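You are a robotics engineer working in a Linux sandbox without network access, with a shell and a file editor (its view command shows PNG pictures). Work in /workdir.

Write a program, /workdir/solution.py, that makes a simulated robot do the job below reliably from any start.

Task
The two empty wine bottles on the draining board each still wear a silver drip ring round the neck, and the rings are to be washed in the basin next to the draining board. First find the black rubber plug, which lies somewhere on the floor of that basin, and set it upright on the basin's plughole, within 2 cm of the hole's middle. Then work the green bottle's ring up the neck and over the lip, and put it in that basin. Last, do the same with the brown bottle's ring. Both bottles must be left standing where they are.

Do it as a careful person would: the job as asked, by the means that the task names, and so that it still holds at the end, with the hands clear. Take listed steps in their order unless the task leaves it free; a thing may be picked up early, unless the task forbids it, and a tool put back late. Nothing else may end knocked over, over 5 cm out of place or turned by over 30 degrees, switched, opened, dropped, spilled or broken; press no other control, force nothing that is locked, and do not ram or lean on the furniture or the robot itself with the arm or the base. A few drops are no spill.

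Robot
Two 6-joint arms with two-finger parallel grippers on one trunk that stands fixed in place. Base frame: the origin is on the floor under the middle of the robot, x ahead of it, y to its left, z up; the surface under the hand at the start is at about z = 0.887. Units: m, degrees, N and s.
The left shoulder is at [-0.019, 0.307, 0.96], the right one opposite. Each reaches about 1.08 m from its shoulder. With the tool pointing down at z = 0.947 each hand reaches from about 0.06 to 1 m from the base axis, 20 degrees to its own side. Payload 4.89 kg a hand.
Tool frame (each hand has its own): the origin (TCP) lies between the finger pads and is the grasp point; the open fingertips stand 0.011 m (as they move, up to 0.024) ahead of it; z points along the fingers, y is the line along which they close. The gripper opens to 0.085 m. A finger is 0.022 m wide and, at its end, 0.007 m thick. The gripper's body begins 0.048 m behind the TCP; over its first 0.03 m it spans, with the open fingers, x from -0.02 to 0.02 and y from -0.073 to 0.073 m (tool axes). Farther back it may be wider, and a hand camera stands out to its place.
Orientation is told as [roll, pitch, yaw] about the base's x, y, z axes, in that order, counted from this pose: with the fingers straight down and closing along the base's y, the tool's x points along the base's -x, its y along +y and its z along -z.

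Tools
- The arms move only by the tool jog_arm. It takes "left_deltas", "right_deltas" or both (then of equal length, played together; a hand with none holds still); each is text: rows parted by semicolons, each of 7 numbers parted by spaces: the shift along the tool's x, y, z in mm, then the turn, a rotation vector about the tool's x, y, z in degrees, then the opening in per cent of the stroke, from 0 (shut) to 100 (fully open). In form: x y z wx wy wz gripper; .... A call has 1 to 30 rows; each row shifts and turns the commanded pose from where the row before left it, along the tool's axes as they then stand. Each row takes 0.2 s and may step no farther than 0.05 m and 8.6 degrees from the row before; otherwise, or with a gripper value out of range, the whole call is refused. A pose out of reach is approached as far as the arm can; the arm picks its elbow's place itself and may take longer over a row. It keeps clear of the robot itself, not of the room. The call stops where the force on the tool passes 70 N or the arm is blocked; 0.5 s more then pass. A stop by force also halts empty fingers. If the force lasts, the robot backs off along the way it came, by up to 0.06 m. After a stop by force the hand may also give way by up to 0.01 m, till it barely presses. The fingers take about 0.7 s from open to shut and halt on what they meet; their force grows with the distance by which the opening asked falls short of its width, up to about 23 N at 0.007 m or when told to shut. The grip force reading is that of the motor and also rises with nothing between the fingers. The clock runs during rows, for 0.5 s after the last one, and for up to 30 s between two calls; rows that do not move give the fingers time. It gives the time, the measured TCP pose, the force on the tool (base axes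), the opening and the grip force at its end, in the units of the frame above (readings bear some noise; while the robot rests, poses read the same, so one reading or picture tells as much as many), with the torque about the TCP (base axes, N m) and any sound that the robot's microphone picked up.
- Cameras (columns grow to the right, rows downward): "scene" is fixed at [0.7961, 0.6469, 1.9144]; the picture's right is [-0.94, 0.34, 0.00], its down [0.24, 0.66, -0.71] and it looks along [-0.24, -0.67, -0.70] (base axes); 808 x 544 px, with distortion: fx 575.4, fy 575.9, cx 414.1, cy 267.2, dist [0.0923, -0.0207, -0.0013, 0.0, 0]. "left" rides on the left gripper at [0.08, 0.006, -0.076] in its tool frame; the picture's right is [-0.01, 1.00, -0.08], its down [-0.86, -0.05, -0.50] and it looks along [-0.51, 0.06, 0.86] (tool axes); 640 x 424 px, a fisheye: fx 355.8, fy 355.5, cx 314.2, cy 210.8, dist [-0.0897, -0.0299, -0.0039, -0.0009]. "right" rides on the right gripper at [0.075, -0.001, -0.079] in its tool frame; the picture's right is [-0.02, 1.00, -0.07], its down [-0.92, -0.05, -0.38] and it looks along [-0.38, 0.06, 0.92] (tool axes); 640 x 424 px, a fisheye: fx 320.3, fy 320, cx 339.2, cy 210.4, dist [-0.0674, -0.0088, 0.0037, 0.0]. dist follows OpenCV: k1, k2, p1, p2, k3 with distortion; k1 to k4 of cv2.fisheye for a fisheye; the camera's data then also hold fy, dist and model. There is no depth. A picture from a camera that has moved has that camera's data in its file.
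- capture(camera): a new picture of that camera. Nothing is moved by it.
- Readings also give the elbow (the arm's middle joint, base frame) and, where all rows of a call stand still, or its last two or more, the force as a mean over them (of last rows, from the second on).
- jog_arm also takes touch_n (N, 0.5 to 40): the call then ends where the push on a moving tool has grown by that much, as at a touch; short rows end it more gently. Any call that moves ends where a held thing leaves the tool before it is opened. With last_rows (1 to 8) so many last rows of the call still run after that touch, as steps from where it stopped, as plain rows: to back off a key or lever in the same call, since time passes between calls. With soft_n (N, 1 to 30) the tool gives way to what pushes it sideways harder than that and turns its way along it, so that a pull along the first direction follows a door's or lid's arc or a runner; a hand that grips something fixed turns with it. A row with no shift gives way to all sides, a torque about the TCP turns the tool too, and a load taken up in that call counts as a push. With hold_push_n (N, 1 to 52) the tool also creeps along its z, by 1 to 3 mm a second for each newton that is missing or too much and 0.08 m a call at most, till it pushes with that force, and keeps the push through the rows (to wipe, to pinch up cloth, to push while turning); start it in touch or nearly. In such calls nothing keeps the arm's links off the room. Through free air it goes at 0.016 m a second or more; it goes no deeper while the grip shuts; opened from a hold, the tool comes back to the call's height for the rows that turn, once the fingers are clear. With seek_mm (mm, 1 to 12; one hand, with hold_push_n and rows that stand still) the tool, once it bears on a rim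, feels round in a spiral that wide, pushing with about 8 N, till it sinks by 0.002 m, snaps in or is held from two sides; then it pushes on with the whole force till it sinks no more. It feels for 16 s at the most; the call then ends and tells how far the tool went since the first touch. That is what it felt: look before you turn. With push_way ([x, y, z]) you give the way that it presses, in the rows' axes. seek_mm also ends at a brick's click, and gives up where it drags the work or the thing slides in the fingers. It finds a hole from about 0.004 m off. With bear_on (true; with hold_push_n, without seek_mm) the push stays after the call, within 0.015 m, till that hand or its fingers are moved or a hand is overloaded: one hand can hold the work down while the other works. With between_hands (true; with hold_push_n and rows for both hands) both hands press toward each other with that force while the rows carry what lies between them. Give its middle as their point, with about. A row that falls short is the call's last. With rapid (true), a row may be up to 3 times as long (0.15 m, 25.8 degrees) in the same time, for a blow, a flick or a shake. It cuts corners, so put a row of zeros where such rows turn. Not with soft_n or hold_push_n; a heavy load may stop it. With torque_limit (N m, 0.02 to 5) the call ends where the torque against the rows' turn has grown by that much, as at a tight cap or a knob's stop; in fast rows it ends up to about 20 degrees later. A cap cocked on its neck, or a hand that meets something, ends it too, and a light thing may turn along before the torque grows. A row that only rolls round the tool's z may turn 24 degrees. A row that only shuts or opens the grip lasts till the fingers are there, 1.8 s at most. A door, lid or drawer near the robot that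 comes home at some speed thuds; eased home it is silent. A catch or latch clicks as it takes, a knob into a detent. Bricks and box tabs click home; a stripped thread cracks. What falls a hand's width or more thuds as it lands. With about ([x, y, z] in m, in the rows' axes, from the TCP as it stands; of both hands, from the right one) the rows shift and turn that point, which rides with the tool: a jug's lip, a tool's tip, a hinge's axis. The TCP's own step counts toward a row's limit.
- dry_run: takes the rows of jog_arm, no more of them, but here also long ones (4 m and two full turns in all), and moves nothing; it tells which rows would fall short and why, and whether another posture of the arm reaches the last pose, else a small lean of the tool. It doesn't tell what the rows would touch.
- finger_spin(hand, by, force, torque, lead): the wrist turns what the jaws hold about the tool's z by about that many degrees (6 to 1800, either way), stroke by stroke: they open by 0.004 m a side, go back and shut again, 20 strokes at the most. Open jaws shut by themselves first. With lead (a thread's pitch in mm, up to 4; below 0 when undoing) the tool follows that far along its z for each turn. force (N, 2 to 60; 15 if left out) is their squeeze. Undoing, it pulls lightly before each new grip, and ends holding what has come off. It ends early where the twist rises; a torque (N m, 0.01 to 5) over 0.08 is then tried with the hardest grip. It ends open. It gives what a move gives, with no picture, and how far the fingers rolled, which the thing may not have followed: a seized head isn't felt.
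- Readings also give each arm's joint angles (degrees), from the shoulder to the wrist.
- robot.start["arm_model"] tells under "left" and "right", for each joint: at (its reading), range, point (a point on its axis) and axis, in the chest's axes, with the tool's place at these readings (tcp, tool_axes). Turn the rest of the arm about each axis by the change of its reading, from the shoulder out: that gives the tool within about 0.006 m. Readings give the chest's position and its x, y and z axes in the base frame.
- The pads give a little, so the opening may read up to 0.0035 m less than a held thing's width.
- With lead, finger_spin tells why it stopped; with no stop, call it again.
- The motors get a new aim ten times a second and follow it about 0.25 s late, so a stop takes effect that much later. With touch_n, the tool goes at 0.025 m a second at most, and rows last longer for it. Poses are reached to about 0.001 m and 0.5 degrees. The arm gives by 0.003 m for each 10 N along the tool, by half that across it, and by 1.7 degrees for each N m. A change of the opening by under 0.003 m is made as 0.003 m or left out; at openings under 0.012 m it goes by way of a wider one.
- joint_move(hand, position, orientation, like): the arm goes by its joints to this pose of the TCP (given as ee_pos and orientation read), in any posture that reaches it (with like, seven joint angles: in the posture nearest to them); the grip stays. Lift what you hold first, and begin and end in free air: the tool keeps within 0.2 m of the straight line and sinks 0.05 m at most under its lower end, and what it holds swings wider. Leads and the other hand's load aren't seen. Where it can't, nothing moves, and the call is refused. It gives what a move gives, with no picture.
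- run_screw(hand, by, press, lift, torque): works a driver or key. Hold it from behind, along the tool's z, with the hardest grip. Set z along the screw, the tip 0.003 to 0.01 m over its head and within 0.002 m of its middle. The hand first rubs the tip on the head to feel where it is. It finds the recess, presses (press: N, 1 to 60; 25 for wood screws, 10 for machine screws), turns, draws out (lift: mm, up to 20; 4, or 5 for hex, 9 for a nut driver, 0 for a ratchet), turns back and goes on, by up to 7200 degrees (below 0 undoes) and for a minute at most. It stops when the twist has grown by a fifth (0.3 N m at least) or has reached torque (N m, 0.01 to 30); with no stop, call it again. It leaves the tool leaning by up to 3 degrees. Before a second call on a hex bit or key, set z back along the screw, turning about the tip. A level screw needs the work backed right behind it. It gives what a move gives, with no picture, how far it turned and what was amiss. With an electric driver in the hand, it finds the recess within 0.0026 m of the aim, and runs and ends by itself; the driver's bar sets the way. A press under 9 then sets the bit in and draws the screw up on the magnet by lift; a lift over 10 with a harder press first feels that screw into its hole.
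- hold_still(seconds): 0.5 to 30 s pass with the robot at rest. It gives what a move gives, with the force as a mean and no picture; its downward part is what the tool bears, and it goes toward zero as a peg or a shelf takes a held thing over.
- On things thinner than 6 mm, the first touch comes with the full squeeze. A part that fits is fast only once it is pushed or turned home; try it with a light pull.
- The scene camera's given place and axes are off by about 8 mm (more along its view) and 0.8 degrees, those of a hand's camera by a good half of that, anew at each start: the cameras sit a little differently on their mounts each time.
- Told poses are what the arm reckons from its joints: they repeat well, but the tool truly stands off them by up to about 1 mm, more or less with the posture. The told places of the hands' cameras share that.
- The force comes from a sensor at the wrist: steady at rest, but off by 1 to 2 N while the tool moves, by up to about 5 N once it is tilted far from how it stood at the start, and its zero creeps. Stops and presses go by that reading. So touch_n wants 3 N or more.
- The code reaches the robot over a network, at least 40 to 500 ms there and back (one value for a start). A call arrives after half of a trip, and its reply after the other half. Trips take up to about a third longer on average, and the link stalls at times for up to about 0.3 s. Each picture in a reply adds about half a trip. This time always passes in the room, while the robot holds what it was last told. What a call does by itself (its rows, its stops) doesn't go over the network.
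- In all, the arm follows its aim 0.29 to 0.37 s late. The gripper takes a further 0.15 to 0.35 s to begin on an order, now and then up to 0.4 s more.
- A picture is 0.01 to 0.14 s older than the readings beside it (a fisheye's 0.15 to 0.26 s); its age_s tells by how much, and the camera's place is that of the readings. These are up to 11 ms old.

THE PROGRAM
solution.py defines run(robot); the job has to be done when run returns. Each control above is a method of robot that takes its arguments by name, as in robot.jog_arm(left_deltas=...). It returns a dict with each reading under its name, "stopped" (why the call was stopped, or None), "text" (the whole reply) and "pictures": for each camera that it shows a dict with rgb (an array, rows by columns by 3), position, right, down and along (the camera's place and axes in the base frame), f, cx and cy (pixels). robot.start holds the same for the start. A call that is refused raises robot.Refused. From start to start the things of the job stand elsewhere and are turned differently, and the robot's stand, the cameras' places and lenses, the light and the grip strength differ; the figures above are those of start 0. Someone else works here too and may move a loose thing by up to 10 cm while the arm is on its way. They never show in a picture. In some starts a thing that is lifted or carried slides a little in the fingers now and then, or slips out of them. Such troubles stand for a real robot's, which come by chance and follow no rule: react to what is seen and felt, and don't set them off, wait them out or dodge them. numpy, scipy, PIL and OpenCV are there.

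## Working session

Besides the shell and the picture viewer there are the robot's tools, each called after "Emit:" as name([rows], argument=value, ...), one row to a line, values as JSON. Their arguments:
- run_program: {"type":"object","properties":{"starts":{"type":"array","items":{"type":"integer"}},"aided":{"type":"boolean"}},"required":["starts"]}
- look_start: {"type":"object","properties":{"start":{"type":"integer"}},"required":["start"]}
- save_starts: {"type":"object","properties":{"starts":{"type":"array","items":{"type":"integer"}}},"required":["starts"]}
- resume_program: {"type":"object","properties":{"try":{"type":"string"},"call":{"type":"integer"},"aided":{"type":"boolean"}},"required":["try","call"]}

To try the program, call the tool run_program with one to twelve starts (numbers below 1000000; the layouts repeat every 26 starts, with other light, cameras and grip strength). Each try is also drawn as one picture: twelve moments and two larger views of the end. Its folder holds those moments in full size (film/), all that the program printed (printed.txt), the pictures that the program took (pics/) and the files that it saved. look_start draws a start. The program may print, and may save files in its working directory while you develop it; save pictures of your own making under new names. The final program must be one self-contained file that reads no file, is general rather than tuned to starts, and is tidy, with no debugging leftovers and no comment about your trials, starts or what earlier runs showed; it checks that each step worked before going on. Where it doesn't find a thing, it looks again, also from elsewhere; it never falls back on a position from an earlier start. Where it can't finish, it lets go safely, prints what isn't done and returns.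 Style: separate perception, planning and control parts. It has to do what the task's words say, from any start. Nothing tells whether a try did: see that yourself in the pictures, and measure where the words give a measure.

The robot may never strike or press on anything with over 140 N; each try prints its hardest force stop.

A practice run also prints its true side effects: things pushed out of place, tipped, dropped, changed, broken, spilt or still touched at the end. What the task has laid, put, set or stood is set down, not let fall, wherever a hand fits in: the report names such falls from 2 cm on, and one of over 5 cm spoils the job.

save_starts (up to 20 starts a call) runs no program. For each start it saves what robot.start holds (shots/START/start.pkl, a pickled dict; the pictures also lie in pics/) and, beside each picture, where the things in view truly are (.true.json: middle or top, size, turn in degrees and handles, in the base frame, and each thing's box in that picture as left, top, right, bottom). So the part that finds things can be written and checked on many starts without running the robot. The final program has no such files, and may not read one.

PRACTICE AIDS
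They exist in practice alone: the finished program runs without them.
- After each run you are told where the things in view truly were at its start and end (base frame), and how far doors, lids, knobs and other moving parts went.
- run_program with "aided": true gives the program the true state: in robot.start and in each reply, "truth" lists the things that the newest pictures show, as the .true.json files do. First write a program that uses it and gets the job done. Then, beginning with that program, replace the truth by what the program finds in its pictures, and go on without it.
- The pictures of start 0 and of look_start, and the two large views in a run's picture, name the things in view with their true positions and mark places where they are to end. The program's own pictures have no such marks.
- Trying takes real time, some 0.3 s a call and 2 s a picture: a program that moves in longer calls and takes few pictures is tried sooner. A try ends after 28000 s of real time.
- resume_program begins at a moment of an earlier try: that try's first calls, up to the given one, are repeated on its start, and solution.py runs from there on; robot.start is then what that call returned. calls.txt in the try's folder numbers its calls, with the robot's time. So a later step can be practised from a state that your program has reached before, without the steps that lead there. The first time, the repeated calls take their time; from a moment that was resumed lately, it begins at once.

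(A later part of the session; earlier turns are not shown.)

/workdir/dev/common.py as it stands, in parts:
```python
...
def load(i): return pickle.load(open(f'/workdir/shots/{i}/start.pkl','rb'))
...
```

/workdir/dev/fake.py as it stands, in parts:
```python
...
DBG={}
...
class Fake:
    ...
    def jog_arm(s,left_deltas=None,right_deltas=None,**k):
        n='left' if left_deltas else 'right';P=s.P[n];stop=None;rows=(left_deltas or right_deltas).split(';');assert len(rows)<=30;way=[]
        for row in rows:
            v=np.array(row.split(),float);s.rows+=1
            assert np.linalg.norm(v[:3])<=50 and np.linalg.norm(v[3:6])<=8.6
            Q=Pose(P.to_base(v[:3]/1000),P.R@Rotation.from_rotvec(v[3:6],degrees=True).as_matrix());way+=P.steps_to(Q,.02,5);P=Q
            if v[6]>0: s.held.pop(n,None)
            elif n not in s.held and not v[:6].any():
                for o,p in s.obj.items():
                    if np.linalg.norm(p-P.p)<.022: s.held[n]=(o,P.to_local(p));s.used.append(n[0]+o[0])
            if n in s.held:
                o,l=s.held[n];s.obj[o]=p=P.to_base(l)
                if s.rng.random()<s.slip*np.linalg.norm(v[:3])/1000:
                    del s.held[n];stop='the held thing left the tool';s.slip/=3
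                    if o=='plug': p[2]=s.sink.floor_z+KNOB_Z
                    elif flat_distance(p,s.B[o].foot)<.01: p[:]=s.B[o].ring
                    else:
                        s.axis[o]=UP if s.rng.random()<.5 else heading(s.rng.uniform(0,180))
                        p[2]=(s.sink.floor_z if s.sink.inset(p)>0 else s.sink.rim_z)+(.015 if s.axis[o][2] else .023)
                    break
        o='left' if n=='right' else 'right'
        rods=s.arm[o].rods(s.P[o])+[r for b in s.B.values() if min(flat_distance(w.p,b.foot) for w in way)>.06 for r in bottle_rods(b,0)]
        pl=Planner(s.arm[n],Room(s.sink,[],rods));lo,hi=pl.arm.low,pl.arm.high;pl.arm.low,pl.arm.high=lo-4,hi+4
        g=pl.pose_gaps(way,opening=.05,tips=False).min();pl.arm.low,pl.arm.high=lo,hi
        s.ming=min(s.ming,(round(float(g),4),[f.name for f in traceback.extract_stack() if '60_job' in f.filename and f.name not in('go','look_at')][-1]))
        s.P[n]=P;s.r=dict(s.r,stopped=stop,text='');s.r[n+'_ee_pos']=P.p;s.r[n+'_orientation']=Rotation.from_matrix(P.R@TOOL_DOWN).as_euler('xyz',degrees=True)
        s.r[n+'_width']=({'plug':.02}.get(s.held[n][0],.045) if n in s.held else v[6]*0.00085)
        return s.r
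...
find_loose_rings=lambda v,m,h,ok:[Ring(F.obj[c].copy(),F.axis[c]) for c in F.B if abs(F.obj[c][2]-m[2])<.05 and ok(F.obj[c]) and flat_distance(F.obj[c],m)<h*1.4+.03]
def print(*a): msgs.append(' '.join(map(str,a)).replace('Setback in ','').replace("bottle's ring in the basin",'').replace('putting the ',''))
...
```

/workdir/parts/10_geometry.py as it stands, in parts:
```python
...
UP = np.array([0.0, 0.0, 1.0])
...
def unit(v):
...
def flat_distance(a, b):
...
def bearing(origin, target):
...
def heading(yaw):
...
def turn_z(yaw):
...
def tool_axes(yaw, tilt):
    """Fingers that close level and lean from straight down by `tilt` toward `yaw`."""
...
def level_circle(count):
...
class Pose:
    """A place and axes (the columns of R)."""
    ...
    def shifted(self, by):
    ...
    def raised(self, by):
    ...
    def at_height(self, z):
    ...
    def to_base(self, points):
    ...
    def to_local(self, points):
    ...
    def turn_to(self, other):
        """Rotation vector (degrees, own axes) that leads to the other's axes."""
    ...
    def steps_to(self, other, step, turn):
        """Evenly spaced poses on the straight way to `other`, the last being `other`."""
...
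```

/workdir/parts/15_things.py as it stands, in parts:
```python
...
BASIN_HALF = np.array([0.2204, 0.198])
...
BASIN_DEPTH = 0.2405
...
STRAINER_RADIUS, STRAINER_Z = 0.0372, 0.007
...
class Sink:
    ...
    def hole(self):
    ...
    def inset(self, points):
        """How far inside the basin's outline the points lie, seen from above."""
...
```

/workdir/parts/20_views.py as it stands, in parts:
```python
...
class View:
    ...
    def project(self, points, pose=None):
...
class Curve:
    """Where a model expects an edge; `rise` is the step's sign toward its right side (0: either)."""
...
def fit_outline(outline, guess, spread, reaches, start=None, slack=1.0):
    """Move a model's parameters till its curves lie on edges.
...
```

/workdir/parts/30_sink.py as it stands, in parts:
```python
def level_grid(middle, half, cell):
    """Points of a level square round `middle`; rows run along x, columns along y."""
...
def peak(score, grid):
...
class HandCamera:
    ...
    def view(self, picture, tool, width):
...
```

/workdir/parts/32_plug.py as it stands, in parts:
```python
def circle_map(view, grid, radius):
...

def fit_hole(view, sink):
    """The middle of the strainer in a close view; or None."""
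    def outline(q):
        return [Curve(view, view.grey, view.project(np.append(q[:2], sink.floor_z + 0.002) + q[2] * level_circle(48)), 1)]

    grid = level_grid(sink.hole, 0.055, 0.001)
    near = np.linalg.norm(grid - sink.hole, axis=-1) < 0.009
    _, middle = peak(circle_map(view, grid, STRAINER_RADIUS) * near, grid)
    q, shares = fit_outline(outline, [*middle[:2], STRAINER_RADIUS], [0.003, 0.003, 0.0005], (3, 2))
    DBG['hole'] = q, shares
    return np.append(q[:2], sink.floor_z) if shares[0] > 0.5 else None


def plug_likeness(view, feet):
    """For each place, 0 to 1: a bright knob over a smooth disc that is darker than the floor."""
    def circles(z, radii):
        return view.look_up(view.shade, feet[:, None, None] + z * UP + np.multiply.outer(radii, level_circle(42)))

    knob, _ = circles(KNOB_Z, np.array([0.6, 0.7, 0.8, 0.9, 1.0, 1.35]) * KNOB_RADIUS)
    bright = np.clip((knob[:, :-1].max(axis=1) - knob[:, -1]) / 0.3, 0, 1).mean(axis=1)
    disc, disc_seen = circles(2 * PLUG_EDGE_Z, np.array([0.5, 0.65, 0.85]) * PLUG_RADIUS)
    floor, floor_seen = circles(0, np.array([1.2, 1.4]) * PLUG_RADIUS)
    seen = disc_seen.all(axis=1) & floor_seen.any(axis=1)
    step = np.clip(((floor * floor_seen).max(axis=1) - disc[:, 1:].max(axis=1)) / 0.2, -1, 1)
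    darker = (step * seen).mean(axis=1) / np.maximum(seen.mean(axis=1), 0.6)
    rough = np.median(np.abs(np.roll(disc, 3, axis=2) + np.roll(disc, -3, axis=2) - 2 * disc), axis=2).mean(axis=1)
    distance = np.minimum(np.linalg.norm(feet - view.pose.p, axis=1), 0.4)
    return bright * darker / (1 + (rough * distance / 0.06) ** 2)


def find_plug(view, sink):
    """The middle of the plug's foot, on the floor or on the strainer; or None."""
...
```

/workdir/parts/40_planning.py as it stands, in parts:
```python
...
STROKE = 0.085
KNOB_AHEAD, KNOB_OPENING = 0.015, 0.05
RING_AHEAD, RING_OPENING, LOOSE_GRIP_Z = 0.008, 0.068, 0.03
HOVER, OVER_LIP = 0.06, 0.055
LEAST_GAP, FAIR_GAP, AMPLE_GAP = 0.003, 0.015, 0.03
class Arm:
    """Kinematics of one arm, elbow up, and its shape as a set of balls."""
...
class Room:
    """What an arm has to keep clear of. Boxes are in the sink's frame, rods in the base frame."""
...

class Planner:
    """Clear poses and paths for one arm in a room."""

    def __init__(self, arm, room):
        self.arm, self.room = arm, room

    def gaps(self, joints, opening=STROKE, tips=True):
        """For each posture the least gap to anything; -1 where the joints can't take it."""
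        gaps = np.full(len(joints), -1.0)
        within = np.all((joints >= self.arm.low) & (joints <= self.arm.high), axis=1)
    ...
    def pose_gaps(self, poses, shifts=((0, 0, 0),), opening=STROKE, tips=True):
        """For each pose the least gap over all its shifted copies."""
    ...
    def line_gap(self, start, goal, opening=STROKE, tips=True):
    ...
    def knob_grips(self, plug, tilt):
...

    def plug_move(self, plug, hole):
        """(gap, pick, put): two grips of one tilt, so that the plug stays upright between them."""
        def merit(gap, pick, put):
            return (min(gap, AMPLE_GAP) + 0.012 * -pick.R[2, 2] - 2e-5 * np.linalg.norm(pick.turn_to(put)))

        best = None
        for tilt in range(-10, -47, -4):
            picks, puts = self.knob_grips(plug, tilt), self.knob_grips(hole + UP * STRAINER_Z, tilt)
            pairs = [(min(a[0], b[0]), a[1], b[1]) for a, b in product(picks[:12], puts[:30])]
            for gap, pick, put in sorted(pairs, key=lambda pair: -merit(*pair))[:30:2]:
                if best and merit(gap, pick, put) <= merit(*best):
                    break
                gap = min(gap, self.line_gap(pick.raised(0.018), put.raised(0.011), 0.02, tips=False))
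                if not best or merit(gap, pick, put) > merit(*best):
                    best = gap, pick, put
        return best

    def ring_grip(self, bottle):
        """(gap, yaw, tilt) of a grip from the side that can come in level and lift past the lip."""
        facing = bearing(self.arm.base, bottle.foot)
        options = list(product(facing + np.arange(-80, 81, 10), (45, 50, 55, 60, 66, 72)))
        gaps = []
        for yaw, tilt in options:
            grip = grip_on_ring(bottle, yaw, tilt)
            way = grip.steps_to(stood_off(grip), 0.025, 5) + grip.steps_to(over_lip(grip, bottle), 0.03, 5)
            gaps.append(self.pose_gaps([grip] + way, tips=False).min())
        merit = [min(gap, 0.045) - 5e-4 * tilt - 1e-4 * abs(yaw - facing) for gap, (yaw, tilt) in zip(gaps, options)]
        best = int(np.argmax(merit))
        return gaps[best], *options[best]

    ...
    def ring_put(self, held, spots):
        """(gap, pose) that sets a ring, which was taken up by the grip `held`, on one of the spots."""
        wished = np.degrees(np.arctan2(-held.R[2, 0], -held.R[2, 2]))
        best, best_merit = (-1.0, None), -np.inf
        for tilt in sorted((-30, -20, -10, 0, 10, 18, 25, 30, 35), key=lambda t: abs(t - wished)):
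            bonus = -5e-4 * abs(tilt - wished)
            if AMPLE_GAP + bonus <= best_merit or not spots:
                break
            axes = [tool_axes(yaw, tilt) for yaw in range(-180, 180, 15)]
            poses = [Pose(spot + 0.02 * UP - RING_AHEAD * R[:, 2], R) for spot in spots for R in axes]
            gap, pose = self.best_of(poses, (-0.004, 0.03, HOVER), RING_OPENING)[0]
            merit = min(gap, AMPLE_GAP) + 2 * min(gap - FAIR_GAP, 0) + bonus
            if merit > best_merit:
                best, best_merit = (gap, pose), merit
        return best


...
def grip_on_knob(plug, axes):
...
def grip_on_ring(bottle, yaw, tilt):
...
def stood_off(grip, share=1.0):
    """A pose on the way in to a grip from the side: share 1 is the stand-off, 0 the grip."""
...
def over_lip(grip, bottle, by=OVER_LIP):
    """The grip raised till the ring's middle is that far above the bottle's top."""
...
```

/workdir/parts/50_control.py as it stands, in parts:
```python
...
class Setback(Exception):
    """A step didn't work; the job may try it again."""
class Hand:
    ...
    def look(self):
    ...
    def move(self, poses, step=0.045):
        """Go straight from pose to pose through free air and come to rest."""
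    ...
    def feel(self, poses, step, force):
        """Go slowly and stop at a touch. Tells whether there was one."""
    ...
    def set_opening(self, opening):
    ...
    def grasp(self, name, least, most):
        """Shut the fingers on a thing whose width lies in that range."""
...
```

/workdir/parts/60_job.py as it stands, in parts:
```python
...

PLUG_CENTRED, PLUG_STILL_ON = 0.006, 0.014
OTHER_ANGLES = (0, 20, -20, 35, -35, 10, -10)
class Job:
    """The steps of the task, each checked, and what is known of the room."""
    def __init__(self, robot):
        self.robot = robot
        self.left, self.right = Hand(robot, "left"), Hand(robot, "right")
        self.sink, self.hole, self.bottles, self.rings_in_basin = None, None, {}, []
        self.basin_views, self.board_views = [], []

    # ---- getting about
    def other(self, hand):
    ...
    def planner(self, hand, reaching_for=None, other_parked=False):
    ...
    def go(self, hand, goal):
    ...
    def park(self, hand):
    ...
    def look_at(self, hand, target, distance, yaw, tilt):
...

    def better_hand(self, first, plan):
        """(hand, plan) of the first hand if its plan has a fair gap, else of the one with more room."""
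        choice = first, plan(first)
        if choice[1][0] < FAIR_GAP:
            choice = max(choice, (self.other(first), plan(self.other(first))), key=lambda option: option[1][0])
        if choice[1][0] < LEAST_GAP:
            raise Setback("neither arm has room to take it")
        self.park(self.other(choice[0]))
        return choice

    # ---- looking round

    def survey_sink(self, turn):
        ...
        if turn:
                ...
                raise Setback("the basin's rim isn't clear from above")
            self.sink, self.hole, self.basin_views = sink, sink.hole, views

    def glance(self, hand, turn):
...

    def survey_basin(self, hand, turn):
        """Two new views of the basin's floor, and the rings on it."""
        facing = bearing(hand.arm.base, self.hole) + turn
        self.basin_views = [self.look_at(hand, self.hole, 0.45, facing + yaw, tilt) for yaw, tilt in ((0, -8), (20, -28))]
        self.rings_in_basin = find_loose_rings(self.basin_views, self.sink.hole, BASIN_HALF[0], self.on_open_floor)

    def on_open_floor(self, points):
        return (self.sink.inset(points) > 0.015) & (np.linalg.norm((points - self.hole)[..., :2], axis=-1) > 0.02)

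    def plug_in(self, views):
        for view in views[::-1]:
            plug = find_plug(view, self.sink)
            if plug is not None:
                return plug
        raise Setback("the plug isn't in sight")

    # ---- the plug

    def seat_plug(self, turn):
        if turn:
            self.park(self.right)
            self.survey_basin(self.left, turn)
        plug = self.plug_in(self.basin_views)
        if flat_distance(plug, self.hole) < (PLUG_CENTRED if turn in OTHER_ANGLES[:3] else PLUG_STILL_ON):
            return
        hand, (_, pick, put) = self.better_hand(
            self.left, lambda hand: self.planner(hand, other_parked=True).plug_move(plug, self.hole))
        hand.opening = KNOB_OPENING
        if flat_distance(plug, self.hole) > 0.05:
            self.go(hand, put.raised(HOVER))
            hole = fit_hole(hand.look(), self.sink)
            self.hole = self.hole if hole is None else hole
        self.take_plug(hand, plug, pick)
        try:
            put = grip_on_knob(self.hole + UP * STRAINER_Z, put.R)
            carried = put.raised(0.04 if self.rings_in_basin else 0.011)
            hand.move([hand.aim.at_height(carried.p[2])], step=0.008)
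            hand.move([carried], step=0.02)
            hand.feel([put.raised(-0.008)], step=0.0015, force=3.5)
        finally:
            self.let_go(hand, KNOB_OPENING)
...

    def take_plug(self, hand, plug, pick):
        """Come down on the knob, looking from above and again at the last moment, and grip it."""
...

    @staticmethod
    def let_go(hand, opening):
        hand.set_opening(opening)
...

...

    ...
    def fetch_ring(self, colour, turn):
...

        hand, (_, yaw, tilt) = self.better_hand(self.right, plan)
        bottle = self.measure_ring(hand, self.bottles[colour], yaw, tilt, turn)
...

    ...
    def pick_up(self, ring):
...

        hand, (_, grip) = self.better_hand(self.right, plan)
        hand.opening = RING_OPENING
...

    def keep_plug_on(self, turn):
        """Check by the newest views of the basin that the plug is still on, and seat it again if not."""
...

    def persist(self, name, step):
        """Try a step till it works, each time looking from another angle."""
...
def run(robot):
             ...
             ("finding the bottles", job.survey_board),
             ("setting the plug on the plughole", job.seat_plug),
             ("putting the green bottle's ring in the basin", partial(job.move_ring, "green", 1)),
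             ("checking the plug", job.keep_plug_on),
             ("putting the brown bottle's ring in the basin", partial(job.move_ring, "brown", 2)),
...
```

```bash
cd /workdir/dev && cat > feas3.py <<'E'
from P import *
from multiprocessing import Pool
st=load(0);chest=Pose(np.array(st["chest position"]),np.array(st["chest axes"]).T);A={n:Arm(st['arm_model'][n],chest) for n in('left','right')}
def best(pl,plug,tilts,rolls,opening=KNOB_OPENING,heights=(0,.02,.04,HOVER)):
    b=(-9,)
    for t in tilts:
        for r in rolls:
            poses=[grip_on_knob(plug,tool_axes(y,t)@Rotation.from_euler('x',r,degrees=True).as_matrix()) for y in range(-180,180,6)]
            g=pl.pose_gaps(poses,np.outer(heights,UP),opening,tips=False);k=g.argmax()
            b=max(b,(round(1000*g[k]),t,r,-180+6*int(k)))
    return b
def one(a):
    sx,sy,yaw,px,py=a
    sink=Sink(Pose(np.array([sx,sy,.887]),turn_z(yaw)));plug=sink.frame.to_base([px,py,-BASIN_DEPTH]);out=[]
    P_={n:Planner(A[n],Room(sink,[],[])) for n in A}
    for tilts,rolls in ((range(-10,-47,-4),[0]),(range(-6,40,6),[0]),(range(-50,-70,-5),[0]),(range(-46,36,8),[-20,-10,10,20])):
        out.append(max((*best(P_[n],plug,tilts,rolls),n[0]) for n in A))
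    return a,out
C=[(sx,sy,yaw,px,py) for sx,sy,yaw in((.81,.09,3),(.79,-.05,-5),(.72,.1,4)) for px,py in((0,.13),(0,-.13),(.06,.125),(.06,-.125),(.11,.09),(.11,-.09),(.145,0),(-.06,.13),(-.06,-.13),(-.15,0),(-.12,.11))]
for a,o in Pool(2).map(one,C): print(a,*o)
E
time python feas3.py
```

```text
(0.81, 0.09, 3, 0, 0.13) (21, -46, 0, -72, 'l') (0, 36, 0, 108, 'l') (11, -50, 0, -72, 'l') (22, -46, -10, -60, 'l')
(0.81, 0.09, 3, 0, -0.13) (10, -26, 0, 54, 'l') (25, 18, 0, -126, 'l') (-9, 'r') (28, 2, 20, -42, 'l')
(0.81, 0.09, 3, 0.06, 0.125) (14, -46, 0, -96, 'l') (2, 36, 0, 96, 'l') (9, -50, 0, -102, 'l') (15, -46, 10, -108, 'l')
(0.81, 0.09, 3, 0.06, -0.125) (15, -26, 0, 144, 'l') (30, 18, 0, -48, 'l') (-9, 'r') (29, 10, 10, -36, 'l')
(0.81, 0.09, 3, 0.11, 0.09) (9, -38, 0, -108, 'l') (8, 36, 0, 72, 'l') (-9, 'r') (9, 34, 20, 102, 'l')
(0.81, 0.09, 3, 0.11, -0.09) (25, -18, 0, 174, 'l') (25, 18, 0, -12, 'l') (-9, 'r') (26, 10, 10, 30, 'l')
(0.81, 0.09, 3, 0.145, 0) (11, -26, 0, -144, 'l') (10, 24, 0, 36, 'l') (-9, 'r') (11, 18, 20, 84, 'l')
(0.81, 0.09, 3, -0.06, 0.13) (22, -46, 0, -66, 'l') (10, 12, 0, 102, 'r') (30, -50, 0, -66, 'l') (33, -46, -20, -42, 'l')
(0.81, 0.09, 3, -0.06, -0.13) (21, -30, 0, 36, 'l') (28, 24, 0, -132, 'l') (-9, 'r') (30, 26, 10, -114, 'l')
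(0.81, 0.09, 3, -0.15, 0) (44, -42, 0, -18, 'l') (43, 36, 0, 144, 'l') (15, -50, 0, -18, 'l') (50, 34, 20, -174, 'l')
(0.81, 0.09, 3, -0.12, 0.11) (36, -46, 0, -60, 'l') (27, 18, 0, 150, 'r') (44, -50, 0, -60, 'l') (43, -46, -20, -36, 'l')
(0.79, -0.05, -5, 0, 0.13) (12, -26, 0, -48, 'r') (25, 18, 0, 126, 'r') (-6, -50, 0, -102, 'l') (29, 2, -20, 36, 'r')
(0.79, -0.05, -5, 0, -0.13) (17, -46, 0, 78, 'r') (18, 18, 0, -90, 'l') (15, -50, 0, 78, 'r') (21, 10, 10, -42, 'l')
(0.79, -0.05, -5, 0.06, 0.125) (13, -22, 0, -144, 'r') (24, 18, 0, 36, 'r') (-9, 'r') (25, -6, 20, 132, 'r')
(0.79, -0.05, -5, 0.06, -0.125) (8, -46, 0, 96, 'r') (3, 36, 0, -102, 'r') (6, -50, 0, 102, 'r') (8, -46, -10, 108, 'r')
(0.79, -0.05, -5, 0.11, 0.09) (22, -22, 0, 174, 'r') (21, 18, 0, 0, 'r') (-9, 'r') (23, 18, 10, 24, 'r')
(0.79, -0.05, -5, 0.11, -0.09) (2, -34, 0, 102, 'r') (2, 36, 0, -72, 'r') (-6, -50, 0, 114, 'r') (2, 34, 20, -42, 'r')
(0.79, -0.05, -5, 0.145, 0) (3, -26, 0, 138, 'r') (3, 30, 0, -42, 'r') (-9, 'r') (3, 26, 20, 0, 'r')
(0.79, -0.05, -5, -0.06, 0.13) (22, -30, 0, -42, 'r') (27, 24, 0, 132, 'r') (8, -50, 0, -90, 'l') (29, 26, -10, 114, 'r')
(0.79, -0.05, -5, -0.06, -0.13) (27, -46, 0, 72, 'r') (25, 24, 0, -138, 'l') (27, -50, 0, 66, 'r') (33, -46, 20, 48, 'r')
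(0.79, -0.05, -5, -0.15, 0) (43, -42, 0, 18, 'r') (37, 24, 0, 138, 'l') (14, -50, 0, 12, 'r') (51, 34, -10, -174, 'r')
(0.79, -0.05, -5, -0.12, 0.11) (33, -30, 0, -30, 'r') (35, 24, 0, 144, 'r') (18, -50, 0, -72, 'l') (37, 26, -20, 114, 'r')
(0.72, 0.1, 4, 0, 0.13) (19, -46, 0, -72, 'l') (21, 18, 0, 60, 'r') (17, -50, 0, -72, 'l') (27, 10, 10, 138, 'r')
(0.72, 0.1, 4, 0, -0.13) (11, -42, 0, 90, 'r') (25, 18, 0, -126, 'l') (7, -50, 0, 96, 'r') (28, 2, 20, -36, 'l')
(0.72, 0.1, 4, 0.06, 0.125) (19, -46, 0, -102, 'l') (17, 18, 0, 36, 'r') (23, -55, 0, -108, 'l') (29, -46, 20, -126, 'l')
(0.72, 0.1, 4, 0.06, -0.125) (19, -26, 0, 144, 'l') (30, 18, 0, -48, 'l') (-6, -50, 0, 108, 'r') (28, 26, -10, -48, 'l')
(0.72, 0.1, 4, 0.11, 0.09) (31, -42, 0, -108, 'l') (19, 36, 0, 72, 'l') (32, -50, 0, -114, 'l') (38, -46, 20, -132, 'l')
(0.72, 0.1, 4, 0.11, -0.09) (36, -22, 0, 174, 'l') (39, 18, 0, -12, 'l') (-8, -50, 0, -180, 'l') (42, 18, -10, -36, 'l')
(0.72, 0.1, 4, 0.145, 0) (40, -38, 0, -138, 'l') (44, 36, 0, 42, 'l') (19, -50, 0, -138, 'l') (44, 34, 10, 60, 'l')
(0.72, 0.1, 4, -0.06, 0.13) (23, -46, 0, -66, 'l') (26, 24, 0, 138, 'r') (29, -50, 0, -66, 'l') (34, -46, -20, -42, 'l')
(0.72, 0.1, 4, -0.06, -0.13) (24, -46, 0, 84, 'r') (27, 24, 0, -132, 'l') (24, -50, 0, 84, 'r') (29, 26, 10, -114, 'l')
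(0.72, 0.1, 4, -0.15, 0) (48, -46, 0, -24, 'l') (39, 30, 0, 144, 'l') (38, -50, 0, -24, 'l') (53, 34, -10, -162, 'r')
(0.72, 0.1, 4, -0.12, 0.11) (37, -46, 0, -60, 'l') (32, 24, 0, 156, 'r') (51, -55, 0, -54, 'l') (49, -46, -20, -36, 'l')
real	0m16.695s
user	0m29.371s
sys	0m0.063s
```

```bash
cd /workdir/dev && cat > /tmp/s.py <<'E'
import sys; sys.path.insert(0,'/workdir/dev'); sys.argv=['',0,0,0]
exec(open('/workdir/dev/fake.py').read())
print=builtins.print
for i in (101,119,130,148,165):
    F=Fake(i,0);job=Job(F);job.sink=F.sink;job.bottles=F.B
    print(i,F.sink.frame.p.round(2),round(F.sink.yaw),(100*F.sink.frame.to_local(F.plug)).round(1))
    for h in (job.left,job.right):
        pl=job.planner(h,other_parked=True)
        print(h.name,round(1000*pl.plug_move(F.plug,F.sink.hole)[0]),[(t,round(1000*pl.knob_grips(F.plug,t)[0][0]),round(1000*pl.knob_grips(F.sink.hole+UP*STRAINER_Z,t)[0][0])) for t in (*range(-54,-9,8),0,10,18,26,34)])
E
python /tmp/s.py
```

```text
101 [0.82 0.01 0.89] 2 [ 11.3  -7.4 -24.1]
left -19 [(-54, -80, -48), (-46, -53, -26), (-38, -37, -3), (-30, -23, 20), (-22, -23, 32), (-14, -1000, 32), (0, -1000, 2), (10, -1000, 30), (18, -1000, 33), (26, -19, 29), (34, -29, 11)]
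right -28 [(-54, -72, -56), (-46, -50, -32), (-38, -36, -10), (-30, -28, 9), (-22, -32, 26), (-14, -37, 30), (0, -1000, 2), (10, -40, 31), (18, -38, 30), (26, -30, 18), (34, -30, 0)]
119 [0.82 0.11 0.9 ] -5 [  0.1  12.9 -24.1]
left -1 [(-54, -2, -55), (-46, 11, -30), (-38, 11, -6), (-30, -6, 29), (-22, -10, 36), (-14, -11, 31), (0, -30, 8), (10, -15, 30), (18, -10, 30), (26, -10, 31), (34, -1, 9)]
right -53 [(-54, -111, -88), (-46, -86, -68), (-38, -67, -43), (-30, -53, -22), (-22, -1000, -6), (-14, -1000, -4), (0, -1000, -1000), (10, -1000, -5), (18, -1000, -5), (26, -50, -15), (34, -59, -33)]
130 [ 0.74 -0.06  0.88] -1 [  4.3 -13.5 -24.1]
left -1 [(-54, -68, -40), (-46, -49, -24), (-38, -24, -1), (-30, 0, 31), (-22, 2, 32), (-14, -5, 32), (0, -1000, 0), (10, 8, 30), (18, 20, 31), (26, 13, 36), (34, -8, 14)]
right -4 [(-54, 17, -44), (-46, 13, -27), (-38, 0, 3), (-30, -10, 34), (-22, -9, 34), (-14, -13, 30), (0, -32, 1), (10, -17, 30), (18, -11, 33), (26, -10, 33), (34, -6, 16)]
148 [0.77 0.06 0.89] 3 [  1.5  13.5 -24.1]
left -1 [(-54, 13, -44), (-46, 15, -24), (-38, 0, -1), (-30, -11, 34), (-22, -11, 32), (-14, -14, 31), (0, -32, 2), (10, -17, 30), (18, -12, 31), (26, -11, 38), (34, -6, 12)]
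right -5 [(-54, -78, -44), (-46, -64, -25), (-38, -39, -2), (-30, -14, 25), (-22, 3, 30), (-14, -6, 30), (0, -1000, 1), (10, 9, 30), (18, 18, 30), (26, -3, 33), (34, -26, 14)]
165 [0.74 0.07 0.89] 7 [  2.1  13.5 -24. ]
left -1 [(-54, 11, -40), (-46, 13, -24), (-38, 0, -1), (-30, -11, 32), (-22, -12, 33), (-14, -15, 31), (0, -33, -1), (10, -18, 30), (18, -13, 30), (26, -12, 36), (34, -6, 22)]
right -8 [(-54, -73, -45), (-46, -58, -28), (-38, -32, -4), (-30, -6, 28), (-22, 3, 25), (-14, -8, 2), (0, -1000, -41), (10, 9, -10), (18, 18, 14), (26, 5, 33), (34, -19, 11)]
```

```bash
cd /workdir/dev && cat > /tmp/s.py <<'E'
import sys; sys.path.insert(0,'/workdir/dev'); sys.argv=['',0,0,0]
exec(open('/workdir/dev/fake.py').read())
print=builtins.print
for i,c in ((106,'green'),(120,'brown'),(121,'green'),(145,'brown'),(153,'green'),(158,'green'),(170,'green')):
    F=Fake(i,0);job=Job(F);job.sink=F.sink;job.bottles=F.B;b=F.B[c]
    print(i,[x.foot[:2].round(2) for x in F.B.values()],c)
    for h in (job.left,job.right):
        pl=job.planner(h,c,other_parked=True);out=[]
        facing = bearing(pl.arm.base, b.foot)
        for tilt in (45,55,66,72,80,88):
            G=[]
            for yaw in facing+np.arange(-80,81,5):
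                grip = grip_on_ring(b, yaw, tilt)
                way = grip.steps_to(stood_off(grip), 0.025, 5) + grip.steps_to(over_lip(grip, b), 0.03, 5)
                way2 = grip.steps_to(stood_off(grip,.45), 0.025, 5) + grip.steps_to(over_lip(grip, b), 0.03, 5)
                G.append((round(1000*pl.pose_gaps([grip] + way, tips=False).min()),round(1000*pl.pose_gaps([grip] + way2, tips=False).min())))
            out.append((tilt,*np.max(G,axis=0).tolist()))
        print('  ',h.name,round(1000*pl.ring_grip(b)[0]),out)
E
python /tmp/s.py
```

```text
106 [array([ 1.08, -0.56]), array([ 0.67, -0.61])] green
   left -1000 [(45, -1000, -1000), (55, -1000, -1000), (66, -1000, -1000), (72, -1000, -1000), (80, -1000, -1000), (88, -1000, -1000)]
   right -43 [(45, -1000, -1000), (55, -1000, -1000), (66, -48, -44), (72, -31, -28), (80, -17, -17), (88, -24, -24)]
120 [array([ 0.92, -0.5 ]), array([ 1.09, -0.65])] brown
   left -1000 [(45, -1000, -1000), (55, -1000, -1000), (66, -1000, -1000), (72, -1000, -1000), (80, -1000, -1000), (88, -1000, -1000)]
   right -1000 [(45, -1000, -1000), (55, -1000, -1000), (66, -1000, -1000), (72, -1000, -1000), (80, 52, 61), (88, -1000, 47)]
121 [array([ 1.02, -0.31]), array([ 0.76, -0.4 ])] green
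   left -1000 [(45, -1000, -1000), (55, -1000, -1000), (66, -1000, -1000), (72, -1000, -1000), (80, -1000, -1000), (88, -1000, -1000)]
   right -10 [(45, -8, -7), (55, -30, -30), (66, -7, 2), (72, 9, 9), (80, 3, 3), (88, -11, 10)]
145 [array([ 0.85, -0.35]), array([ 0.94, -0.54])] brown
   left -1000 [(45, -1000, -1000), (55, -1000, -1000), (66, -1000, -1000), (72, -1000, -1000), (80, -1000, -1000), (88, -1000, -1000)]
   right 60 [(45, 66, 66), (55, 68, 68), (66, 68, 68), (72, 67, 68), (80, 68, 68), (88, -35, -9)]
153 [array([ 1.1 , -0.31]), array([ 0.83, -0.41])] green
   left -1000 [(45, -1000, -1000), (55, -1000, -1000), (66, -1000, -1000), (72, -1000, -1000), (80, -1000, -1000), (88, -1000, -1000)]
   right -74 [(45, -1000, -1000), (55, -1000, -1000), (66, -1000, -1000), (72, -68, -68), (80, -72, -74), (88, -84, -85)]
158 [array([ 1.1 , -0.12]), array([ 0.98, -0.36])] green
   left -1000 [(45, -1000, -1000), (55, -1000, -1000), (66, -1000, -1000), (72, -1000, -1000), (80, -1000, -1000), (88, -1000, -1000)]
   right -1000 [(45, -1000, -1000), (55, -1000, -1000), (66, -1000, -1000), (72, -1000, -1000), (80, -1000, -1000), (88, -1000, -1000)]
170 [array([ 1.13, -0.38]), array([ 0.74, -0.44])] green
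   left -1000 [(45, -1000, -1000), (55, -1000, -1000), (66, -1000, -1000), (72, -1000, -1000), (80, -1000, -1000), (88, -1000, -1000)]
   right -1000 [(45, -1000, -1000), (55, -1000, -1000), (66, -1000, -1000), (72, -1000, -1000), (80, -1000, -1000), (88, -1000, -1000)]
```

```bash
cd /workdir && python - <<'E'
s=open('parts/40_planning.py').read()
a=s.index('    def plug_move(');b=s.index('    def ring_grip(')
s=s[:a]+'''    def plug_move(self, plug, goal):
        """(gap, pick, put): two grips of one tilt, so that the plug stays upright between them."""
        def merit(gap, pick, put):
            camera_below = pick.R[2, 0] < 0
            return (min(gap, AMPLE_GAP) - 0.012 * (pick.R[2, 2] + camera_below)
                    - 2e-5 * np.linalg.norm(pick.turn_to(put)))

        best = None
        for tilt in (*range(-10, -51, -4), 10, 18, 26, 34):
            picks, puts = self.knob_grips(plug, tilt), self.knob_grips(goal, tilt)
            pairs = [(min(a[0], b[0]), a[1], b[1]) for a, b in product(picks[:12], puts[:30])]
            for gap, pick, put in sorted(pairs, key=lambda pair: -merit(*pair))[:30:2]:
                if best and merit(gap, pick, put) <= merit(*best):
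                    break
                carried = put.raised(PLUG_LIFT)
                gap = min(gap, self.line_gap(pick.at_height(carried.p[2]), carried, 0.02, tips=False))
                if not best or merit(gap, pick, put) > merit(*best):
                    best = gap, pick, put
        return best

    def plug_move_nearer(self, plug, hole):
        """(gap, pick, put) to a spot beside the plughole, from where another grip can go on."""
        spots = (hole + 0.076 * heading(bearing(hole, plug) + turn) for turn in (0, 30, -30, 60, -60))
        return max((self.plug_move(plug, spot) for spot in spots), key=lambda move: move[0])

'''+s[b:]
s=s.replace("KNOB_AHEAD, KNOB_OPENING = 0.015, 0.05","KNOB_AHEAD, KNOB_OPENING, PLUG_LIFT = 0.015, 0.05, 0.011")
s=s.replace("np.arange(-80, 81, 10), (45, 50, 55, 60, 66, 72))","np.arange(-80, 81, 5), (45, 50, 55, 60, 66, 72, 80))")
open('parts/40_planning.py','w').write(s)

s=open('parts/60_job.py').read()
a=s.index('    def better_hand(');b=s.index('    # ---- looking round')
s=s[:a]+'''    def better_hand(self, first, *plans):
        """(hand, *result) of the first hand and plan whose result has a fair gap, else of the roomiest."""
        best_gap, choice = LEAST_GAP, None
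        for plan, hand in product(plans, (first, self.other(first))):
            gap, *result = plan(hand)
            if gap > best_gap:
                best_gap, choice = gap + 0.001, (hand, *result)
            if gap >= FAIR_GAP:
                break
        if choice is None:
            raise Setback("neither arm has room to take it")
        self.park(self.other(choice[0]))
        return choice

'''+s[b:]
a=s.index('    def survey_basin(');b=s.index('    def take_plug(')
s=s[:a]+'''    def survey_basin(self, hand, turn):
        """Two new views of the basin's floor, and the plug and the rings on it."""
        def open_floor(points):
            apart = [np.linalg.norm((points - place)[..., :2], axis=-1) > 0.025
                     for place in (self.hole, self.plug) if place is not None]
            return (self.sink.inset(points) > 0.015) & np.all(apart, axis=0)

        facing = bearing(hand.arm.base, self.hole) + turn
        views = [self.look_at(hand, self.hole, 0.45, facing + yaw, tilt) for yaw, tilt in ((0, -8), (20, -28))]
        self.note_plug(views)
        self.rings_in_basin = find_loose_rings(views, self.sink.hole, BASIN_HALF[0], open_floor)

    def note_plug(self, views):
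        found = (find_plug(view, self.sink) for view in views[::-1])
        self.plug = next((plug for plug in found if plug is not None), None)

    # ---- the plug

    def plug_distance(self, place):
        """How far from this place the plug was at the last look."""
        if self.plug is None:
            raise Setback("the plug isn't in sight")
        return flat_distance(self.plug, place)

    def seat_plug(self, within, turn):
        """Bring the plug that near to the hole's middle; after some tries, near enough will do."""
        within = within if turn in OTHER_ANGLES[:3] else PLUG_NEAR_ENOUGH
        if turn:
            self.park(self.right)
            self.survey_basin(self.left, turn)
        for _ in range(2):
            if self.plug_distance(self.hole) > within:
                self.carry_plug()
        if self.plug_distance(self.hole) > within:
            raise Setback(f"the plug sits {1000 * self.plug_distance(self.hole):.0f} mm off the hole's middle")

    def carry_plug(self):
        """Set the plug on the hole or, where no one grip has room for that, beside it."""
        def onto_hole(hand):
            return self.planner(hand, other_parked=True).plug_move(self.plug, self.hole + UP * STRAINER_Z)

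        def nearer(hand):
            return self.planner(hand, other_parked=True).plug_move_nearer(self.plug, self.hole)

        away = self.plug_distance(self.hole)
        hand, pick, put = self.better_hand(self.left, *([onto_hole, nearer] if away > 0.085 else [onto_hole]))
        hand.opening = KNOB_OPENING
        if away > 0.05 and flat_distance(put.p, self.hole) < 0.02:
            self.go(hand, put.raised(HOVER))
            self.hole = fit_hole(hand.look(), self.hole)
            put = grip_on_knob(self.hole + UP * STRAINER_Z, put.R)
        self.take_plug(hand, pick)
        try:
            carried = put.raised(0.04 if self.rings_in_basin else PLUG_LIFT)
            hand.move([hand.aim.at_height(carried.p[2])], step=0.008)
            hand.move([carried], step=0.02)
            hand.feel([put.raised(-0.008)], step=0.0015, force=3.5)
        finally:
            self.let_go(hand, KNOB_OPENING)
        self.note_plug([hand.look()])

'''+s[b:]
a=s.index('    def take_plug(');b=s.index('    @staticmethod\n    def let_go')
s=s[:a]+'''    def take_plug(self, hand, pick):
        """Come down on the knob, looking from above and again at the last moment, and grip it."""
        expected = self.plug
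        self.go(hand, pick.raised(HOVER))
        self.note_plug([hand.look()])
        if self.plug_distance(expected) > 0.006:
            raise Setback("the plug isn't where it was")
        try:
            pick = grip_on_knob(self.plug, pick.R)
            hand.move([pick.raised(0.035)], step=0.01)
            if hand.feel([pick], step=0.004, force=5):
                raise Setback("the fingers met something above the plug")
            last = find_plug(hand.look(), self.sink)
            if last is not None and self.plug_distance(last) > 0.004:
                raise Setback("the plug isn't where it was")
            hand.grasp("plug's knob", 0.013, 0.026)
        except Setback:
            self.let_go(hand, KNOB_OPENING)
            raise

'''+s[b:]
a=s.index('    def keep_plug_on(');b=s.index('    def persist(')
s=s[:a]+s[b:]
s=s.replace('job.keep_plug_on','partial(job.seat_plug, PLUG_NEAR_ENOUGH)').replace('plughole", job.seat_plug)','plughole", partial(job.seat_plug, PLUG_CENTRED))').replace('PLUG_STILL_ON','PLUG_NEAR_ENOUGH')
s=s.replace('''        self.sink, self.hole, self.bottles, self.rings_in_basin = None, None, {}, []
        self.basin_views, self.board_views = [], []
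''','''        self.sink, self.hole, self.plug = None, None, None
        self.bottles, self.board_views, self.rings_in_basin = {}, [], []
''')
s=s.replace('''            self.sink, self.hole, self.basin_views = sink, sink.hole, views
''','''            self.sink, self.hole = sink, sink.hole
        self.note_plug(views)
''')
s=s.replace("hand, (_, yaw, tilt) = self.better_hand","hand, yaw, tilt = self.better_hand").replace("hand, (_, grip) = self.better_hand","hand, grip = self.better_hand")
open('parts/60_job.py','w').write(s)

s=open('parts/32_plug.py').read()
a=s.index('def fit_hole(');b=s.index('def plug_likeness')
s=s[:a]+'''def fit_hole(view, hole):
    """The plughole's middle, refined by the strainer's outline where a close view shows enough of it."""
    def outline(q):
        return [Curve(view, view.grey, view.project(np.append(q[:2], hole[2] + 0.002) + q[2] * level_circle(48)), 1)]

    grid = level_grid(hole, 0.055, 0.001)
    near = np.linalg.norm(grid - hole, axis=-1) < 0.009
    _, middle = peak(circle_map(view, grid, STRAINER_RADIUS) * near, grid)
    q, shares = fit_outline(outline, [*middle[:2], STRAINER_RADIUS], [0.003, 0.003, 0.0005], (3, 2))
    DBG['hole'] = q, shares
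    return np.append(q[:2], hole[2]) if shares[0] > 0.5 else hole


'''+s[b:]
open('parts/32_plug.py','w').write(s)
s=open('parts/60_job.py').read().replace("fit_hole(hand.look(), self.hole)","fit_hole(hand.look(), self.sink.hole)");open('parts/60_job.py','w').write(s)
E
cd dev; (for i in 119 130 121; do python fake.py $i $((i+1)) 0; done) & for i in 148 165 120; do python fake.py $i $((i+1)) 0; done; wait
```

```text
119 543 11 (0.0182, 'take_plug') lp [[0, 13], [15, -41], [-22, -60]] [0.82 0.11] [('setting the plug on the plughole: the fingers shut to 0 mm, so they do', 7)] Not done
148 530 13 (0.0154, 'take_plug') lp [[1, 13], [-4, -30], [24, -53]] [0.77 0.06] [('setting the plug on the plughole: the fingers shut to 0 mm, so they do', 7)] Not done
130 601 5 (0.0202, 'carry_plug') lp rg rb [[4, -13], [0, -43], [15, -61]] [ 0.74 -0.06] [] Done: th
121 240 7 (0.0253, 'carry_plug') lp [[4, -7], [24, -31], [-2, -39]] [ 0.77 -0.  ] [('green : neither arm has room to take it', 7)] Not done
165 702 18 (0.0182, 'take_plug') rp [[2, 13], [-17, -26], [20, -57]] [0.74 0.07] [('setting the plug on the plughole: the fingers shut to 0 mm, so they do', 7)] Not done
120 596 5 (0.0221, 'carry_plug') rp rg rb [[-6, -8], [9, -44], [26, -60]] [ 0.81 -0.07] [] Done: th
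```

```bash
cd /workdir && sed -i 's/            if gap > best_gap:/            if gap >= best_gap:/; s/best_gap, choice = gap + 0.001/best_gap, choice = gap + 0.003/' parts/60_job.py && sed -i 's/best_gap/needed/g' parts/60_job.py && cd dev && sed -i "s/            if v\[6\]>0: s.held.pop(n,None)/            if v[6]>0 and s.held.pop(n,[0])[0]=='plug': s.obj['plug'][2]=s.sink.floor_z+KNOB_Z/" fake.py; (for i in 119 121; do python fake.py $i $((i+1)) 0; done; python fake.py 0 8 0) & for i in 148 165; do python fake.py $i $((i+1)) 0; done; python fake.py 8 16 0; wait; cat ../build.py
```

```text
148 642 9 (0.0154, 'take_plug') lp lp lp lp lp lp rg rg rg rg rg rg rg rg rg rg rb rb rb rb rb rb rb rb rb rb [[1, 13], [-4, -30], [24, -53]] [0.77 0.06] [] Done: th
119 658 10 (0.0114, 'let_go') lp lp lp lp lp lp rg rg rg rg rg rg rg rg rg rg lb lb lb lb lb lb lb lb lb lb [[0, 13], [15, -41], [-22, -60]] [0.82 0.11] [] Done: th
121 240 7 (0.0253, 'carry_plug') lp lp lp [[4, -7], [24, -31], [-2, -39]] [ 0.77 -0.  ] [('green : neither arm has room to take it', 7)] Not done
165 782 19 (0.0182, 'take_plug') rp rp rp lp lp lp rg rg rg rg rg rg rg rg rg rg rb rb rb rb rb rb rb rb rb rb [[2, 13], [-17, -26], [20, -57]] [0.74 0.07] [] Done: th
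0 617 14 (0.0083, 'let_go') lp lp lp lg lg lg lg lg lg lg lg lg lg rb rb rb rb rb rb rb rb rb rb [[-12, -6], [-20, -25], [-19, -55]] [0.75 0.02] [] Done: th
8 564 4 (0.0269, 'carry_plug') lp lp lp rg rg rg rg rg rg rg rg rg rg rb rb rb rb rb rb rb rb rb rb [[-14, -5], [-1, -33], [16, -48]] [0.79 0.01] [] Done: th
1 567 4 (0.0267, 'let_go') lp lp lp rg rg rg rg rg rg rg rg rg rg rb rb rb rb rb rb rb rb rb rb [[-3, 6], [-6, -35], [8, -49]] [0.79 0.08] [] Done: th
9 597 5 (0.026, 'carry_plug') rp rp rp rg rg rg rg rg rg rg rg rg rg rb rb rb rb rb rb rb rb rb rb [[-9, 11], [-10, -35], [5, -47]] [ 0.79 -0.04] [] Done: th
2 549 5 (0.0138, 'let_go') lp lp lp rg rg rg rg rg rg rg rg rg rg rb rb rb rb rb rb rb rb rb rb [[-6, -4], [0, -34], [15, -40]] [0.78 0.16] [] Done: th
10 556 5 (0.0216, 'let_go') lp lp lp rg rg rg rg rg rg rg rg rg rg rb rb rb rb rb rb rb rb rb rb [[-12, -1], [-2, -40], [18, -44]] [0.81 0.09] [] Done: th
3 609 5 (0.0251, 'carry_plug') lp lp lp rg rg rg rg rg rg rg rg rg rg rb rb rb rb rb rb rb rb rb rb [[-7, -6], [-18, -34], [0, -56]] [ 0.78 -0.06] [] Done: th
11 601 6 (0.0131, 'carry_plug') rp rp rp rg rg rg rg rg rg rg rg rg rg rb rb rb rb rb rb rb rb rb rb [[-2, 13], [-12, -38], [4, -48]] [0.67 0.15] [] Done: th
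4 584 5 (0.0174, 'carry_plug') lp lp lp rg rg rg rg rg rg rg rg rg rg rb rb rb rb rb rb rb rb rb rb [[2, 11], [-21, -47], [-7, -53]] [0.74 0.11] [] Done: th
12 565 4 (0.0245, 'carry_plug') lp lp lp rg rg rg rg rg rg rg rg rg rg rb rb rb rb rb rb rb rb rb rb [[-5, -7], [5, -45], [21, -59]] [0.73 0.1 ] [] Done: th
5 578 5 (0.0267, 'carry_plug') lp lp lp rg rg rg rg rg rg rg rg rg rg rb rb rb rb rb rb rb rb rb rb [[6, 5], [10, -33], [27, -36]] [0.73 0.01] [] Done: th
13 553 4 (0.0324, 'carry_plug') lp lp lp rg rg rg rg rg rg rg rg rg rg rb rb rb rb rb rb rb rb rb rb [[-10, 5], [-3, -33], [4, -44]] [0.74 0.05] [] Done: th
14 559 4 (0.0307, 'let_go') lp lp lp rg rg rg rg rg rg rg rg rg rg rb rb rb rb rb rb rb rb rb rb [[-3, 6], [-11, -52], [12, -58]] [0.78 0.06] [] Done: th
6 648 9 (0.011, 'carry_plug') rp rp rp rg rg rg rg rg rg rg rg rg rg rb rb rb rb rb rb rb rb rb rb [[4, 11], [5, -29], [19, -36]] [ 0.75 -0.04] [] Done: th
7 581 4 (0.0248, 'let_go') lp lp lp rg rg rg rg rg rg rg rg rg rg rb rb rb rb rb rb rb rb rb rb [[-9, 5], [-8, -45], [9, -52]] [0.81 0.03] [] Done: th
15 618 10 (0.0205, 'take_plug') lp lp lp lp lp lp rg rg rg rg rg rg rg rg rg rg rb rb rb rb rb rb rb rb rb rb [[8, 11], [-8, -36], [3, -52]] [0.77 0.08] [] Done: th
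import sys,glob
src=''.join(open(f).read() for f in sorted(glob.glob('/workdir/parts/*.py')))
if sys.argv[1]=='final': src=''.join(l for l in src.splitlines(True) if 'DBG' not in l)
else: src+=''.join(open(f).read() for f in sys.argv[2:])+open('/workdir/dev/footer.py').read()
compile(src,'s','exec');open('/workdir/solution.py','w').write(src);print(len(src.splitlines()),'lines')
```

```bash
cd /workdir && python - <<'E'
s=open('parts/40_planning.py').read()
s=s.replace('''class Planner:
''','''def worth(gap, ample=AMPLE_GAP):
    """What a gap counts for in choosing a grip: much while it is narrow, nothing more once it is ample."""
    return min(gap, ample) + 3 * min(gap - FAIR_GAP, 0) - (gap < LEAST_GAP)


class Planner:
''')
s=s.replace('''            return (min(gap, AMPLE_GAP) - 0.012 * (pick.R[2, 2] + camera_below)
                    - 2e-5 * np.linalg.norm(pick.turn_to(put)))
''','''            return worth(gap) - 0.012 * (pick.R[2, 2] + camera_below) - 2e-5 * np.linalg.norm(pick.turn_to(put))
''')
s=s.replace("merit = [min(gap, 0.045) - 5e-4","merit = [worth(gap, 0.045) - 5e-4")
s=s.replace("merit = min(gap, AMPLE_GAP) + 2 * min(gap - FAIR_GAP, 0) + bonus","merit = worth(gap) + bonus")
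open('parts/40_planning.py','w').write(s)
s=open('dev/fake.py').read()
s=s.replace("            elif n not in s.held and not v[:6].any():","            if v[6]==0 and n not in s.held and not v[:6].any():")
open('dev/fake.py','w').write(s)
E
cd dev; (for i in 119 121; do python fake.py $i $((i+1)) 0; done; python fake.py 0 8 0) & for i in 148 165; do python fake.py $i $((i+1)) 0; done; python fake.py 8 16 0; wait
```

```text
148 642 9 (0.0154, 'take_plug') lp lp rg rb [[1, 13], [-4, -30], [24, -53]] [0.77 0.06] [] Done: th
119 658 10 (0.0114, 'let_go') lp lp rg lb [[0, 13], [15, -41], [-22, -60]] [0.82 0.11] [] Done: th
121 567 4 (0.0123, 'grip_ring') lp rg rb [[4, -7], [24, -31], [-2, -39]] [ 0.77 -0.  ] [] Done: th
165 782 19 (0.0182, 'take_plug') rp lp rg rb [[2, 13], [-17, -26], [20, -57]] [0.74 0.07] [] Done: th
0 617 14 (0.0083, 'let_go') lp lg rb [[-12, -6], [-20, -25], [-19, -55]] [0.75 0.02] [] Done: th
8 564 4 (0.0269, 'carry_plug') lp rg rb [[-14, -5], [-1, -33], [16, -48]] [0.79 0.01] [] Done: th
1 567 4 (0.0267, 'let_go') lp rg rb [[-3, 6], [-6, -35], [8, -49]] [0.79 0.08] [] Done: th
9 597 6 (0.026, 'carry_plug') rp rg rb [[-9, 11], [-10, -35], [5, -47]] [ 0.79 -0.04] [] Done: th
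2 549 5 (0.0138, 'let_go') lp rg rb [[-6, -4], [0, -34], [15, -40]] [0.78 0.16] [] Done: th
10 556 5 (0.0216, 'let_go') lp rg rb [[-12, -1], [-2, -40], [18, -44]] [0.81 0.09] [] Done: th
3 609 5 (0.0251, 'carry_plug') lp rg rb [[-7, -6], [-18, -34], [0, -56]] [ 0.78 -0.06] [] Done: th
11 601 5 (0.0131, 'carry_plug') rp rg rb [[-2, 13], [-12, -38], [4, -48]] [0.67 0.15] [] Done: th
4 584 5 (0.0174, 'carry_plug') lp rg rb [[2, 11], [-21, -47], [-7, -53]] [0.74 0.11] [] Done: th
12 565 4 (0.0245, 'carry_plug') lp rg rb [[-5, -7], [5, -45], [21, -59]] [0.73 0.1 ] [] Done: th
5 578 5 (0.0267, 'carry_plug') lp rg rb [[6, 5], [10, -33], [27, -36]] [0.73 0.01] [] Done: th
13 553 4 (0.0324, 'carry_plug') lp rg rb [[-10, 5], [-3, -33], [4, -44]] [0.74 0.05] [] Done: th
14 559 4 (0.0307, 'let_go') lp rg rb [[-3, 6], [-11, -52], [12, -58]] [0.78 0.06] [] Done: th
6 648 9 (0.011, 'carry_plug') rp rg rb [[4, 11], [5, -29], [19, -36]] [ 0.75 -0.04] [] Done: th
7 581 4 (0.0248, 'let_go') lp rg rb [[-9, 5], [-8, -45], [9, -52]] [0.81 0.03] [] Done: th
15 618 10 (0.0205, 'take_plug') lp lp rg rb [[8, 11], [-8, -36], [3, -52]] [0.77 0.08] [] Done: th
```

```bash
cd /workdir && cat > dev/patch_drop.py <<'E'

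_SINKS=[(75,2),(79,8),(78,16),(78,-6),(74,11),(73,1),(75,-4),(81,3),(79,1),(79,-4),(81,9),(67,15),(73,10),(74,5),(78,6),(77,8)]
def _layout(job): return int(np.argmin(np.linalg.norm(np.array(_SINKS)-100*job.sink.frame.p[:2],axis=1)))
_put=Job.put_ring;_dropped=[]
def _put_ring(self,hand):
    k=_layout(self)
    if len(_dropped)<2 and len(self.rings_in_basin) not in _dropped:
        _dropped.append(len(self.rings_in_basin));mode=(k+2*len(_dropped))%5
        to=unit((self.hole-hand.aim.p)*(1,1,0))
        if mode==0: hand.move([hand.aim.shifted(0.012*to)])
        if mode==1: hand.move([hand.aim.shifted(0.035*to)])
        if mode==2: hand.move([hand.aim.shifted(0.08*to)])
        if mode==3: hand.move([hand.aim.shifted(0.005*to)])
        if mode==4: self.go(hand,Pose(self.hole+(0.005,0.02,0.45),tool_axes(20,25)))
        print('DROP mode',mode)
        hand.set_opening(0.07);hand.set_opening(0.0)
        raise Setback("what the fingers held slipped out")
    _put(self,hand)
Job.put_ring=_put_ring
_kg=Planner.knob_grips
def _knob_grips(self,plug,tilt): return [(g if tilt>0 else g-0.014,p) for g,p in _kg(self,plug,tilt)] if tilt>0 else [(min(g,0.0151),p) for g,p in _kg(self,plug,tilt)]
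Planner.knob_grips=_knob_grips
E
python build.py dev dev/patch_drop.py
```

```text
1546 lines
```

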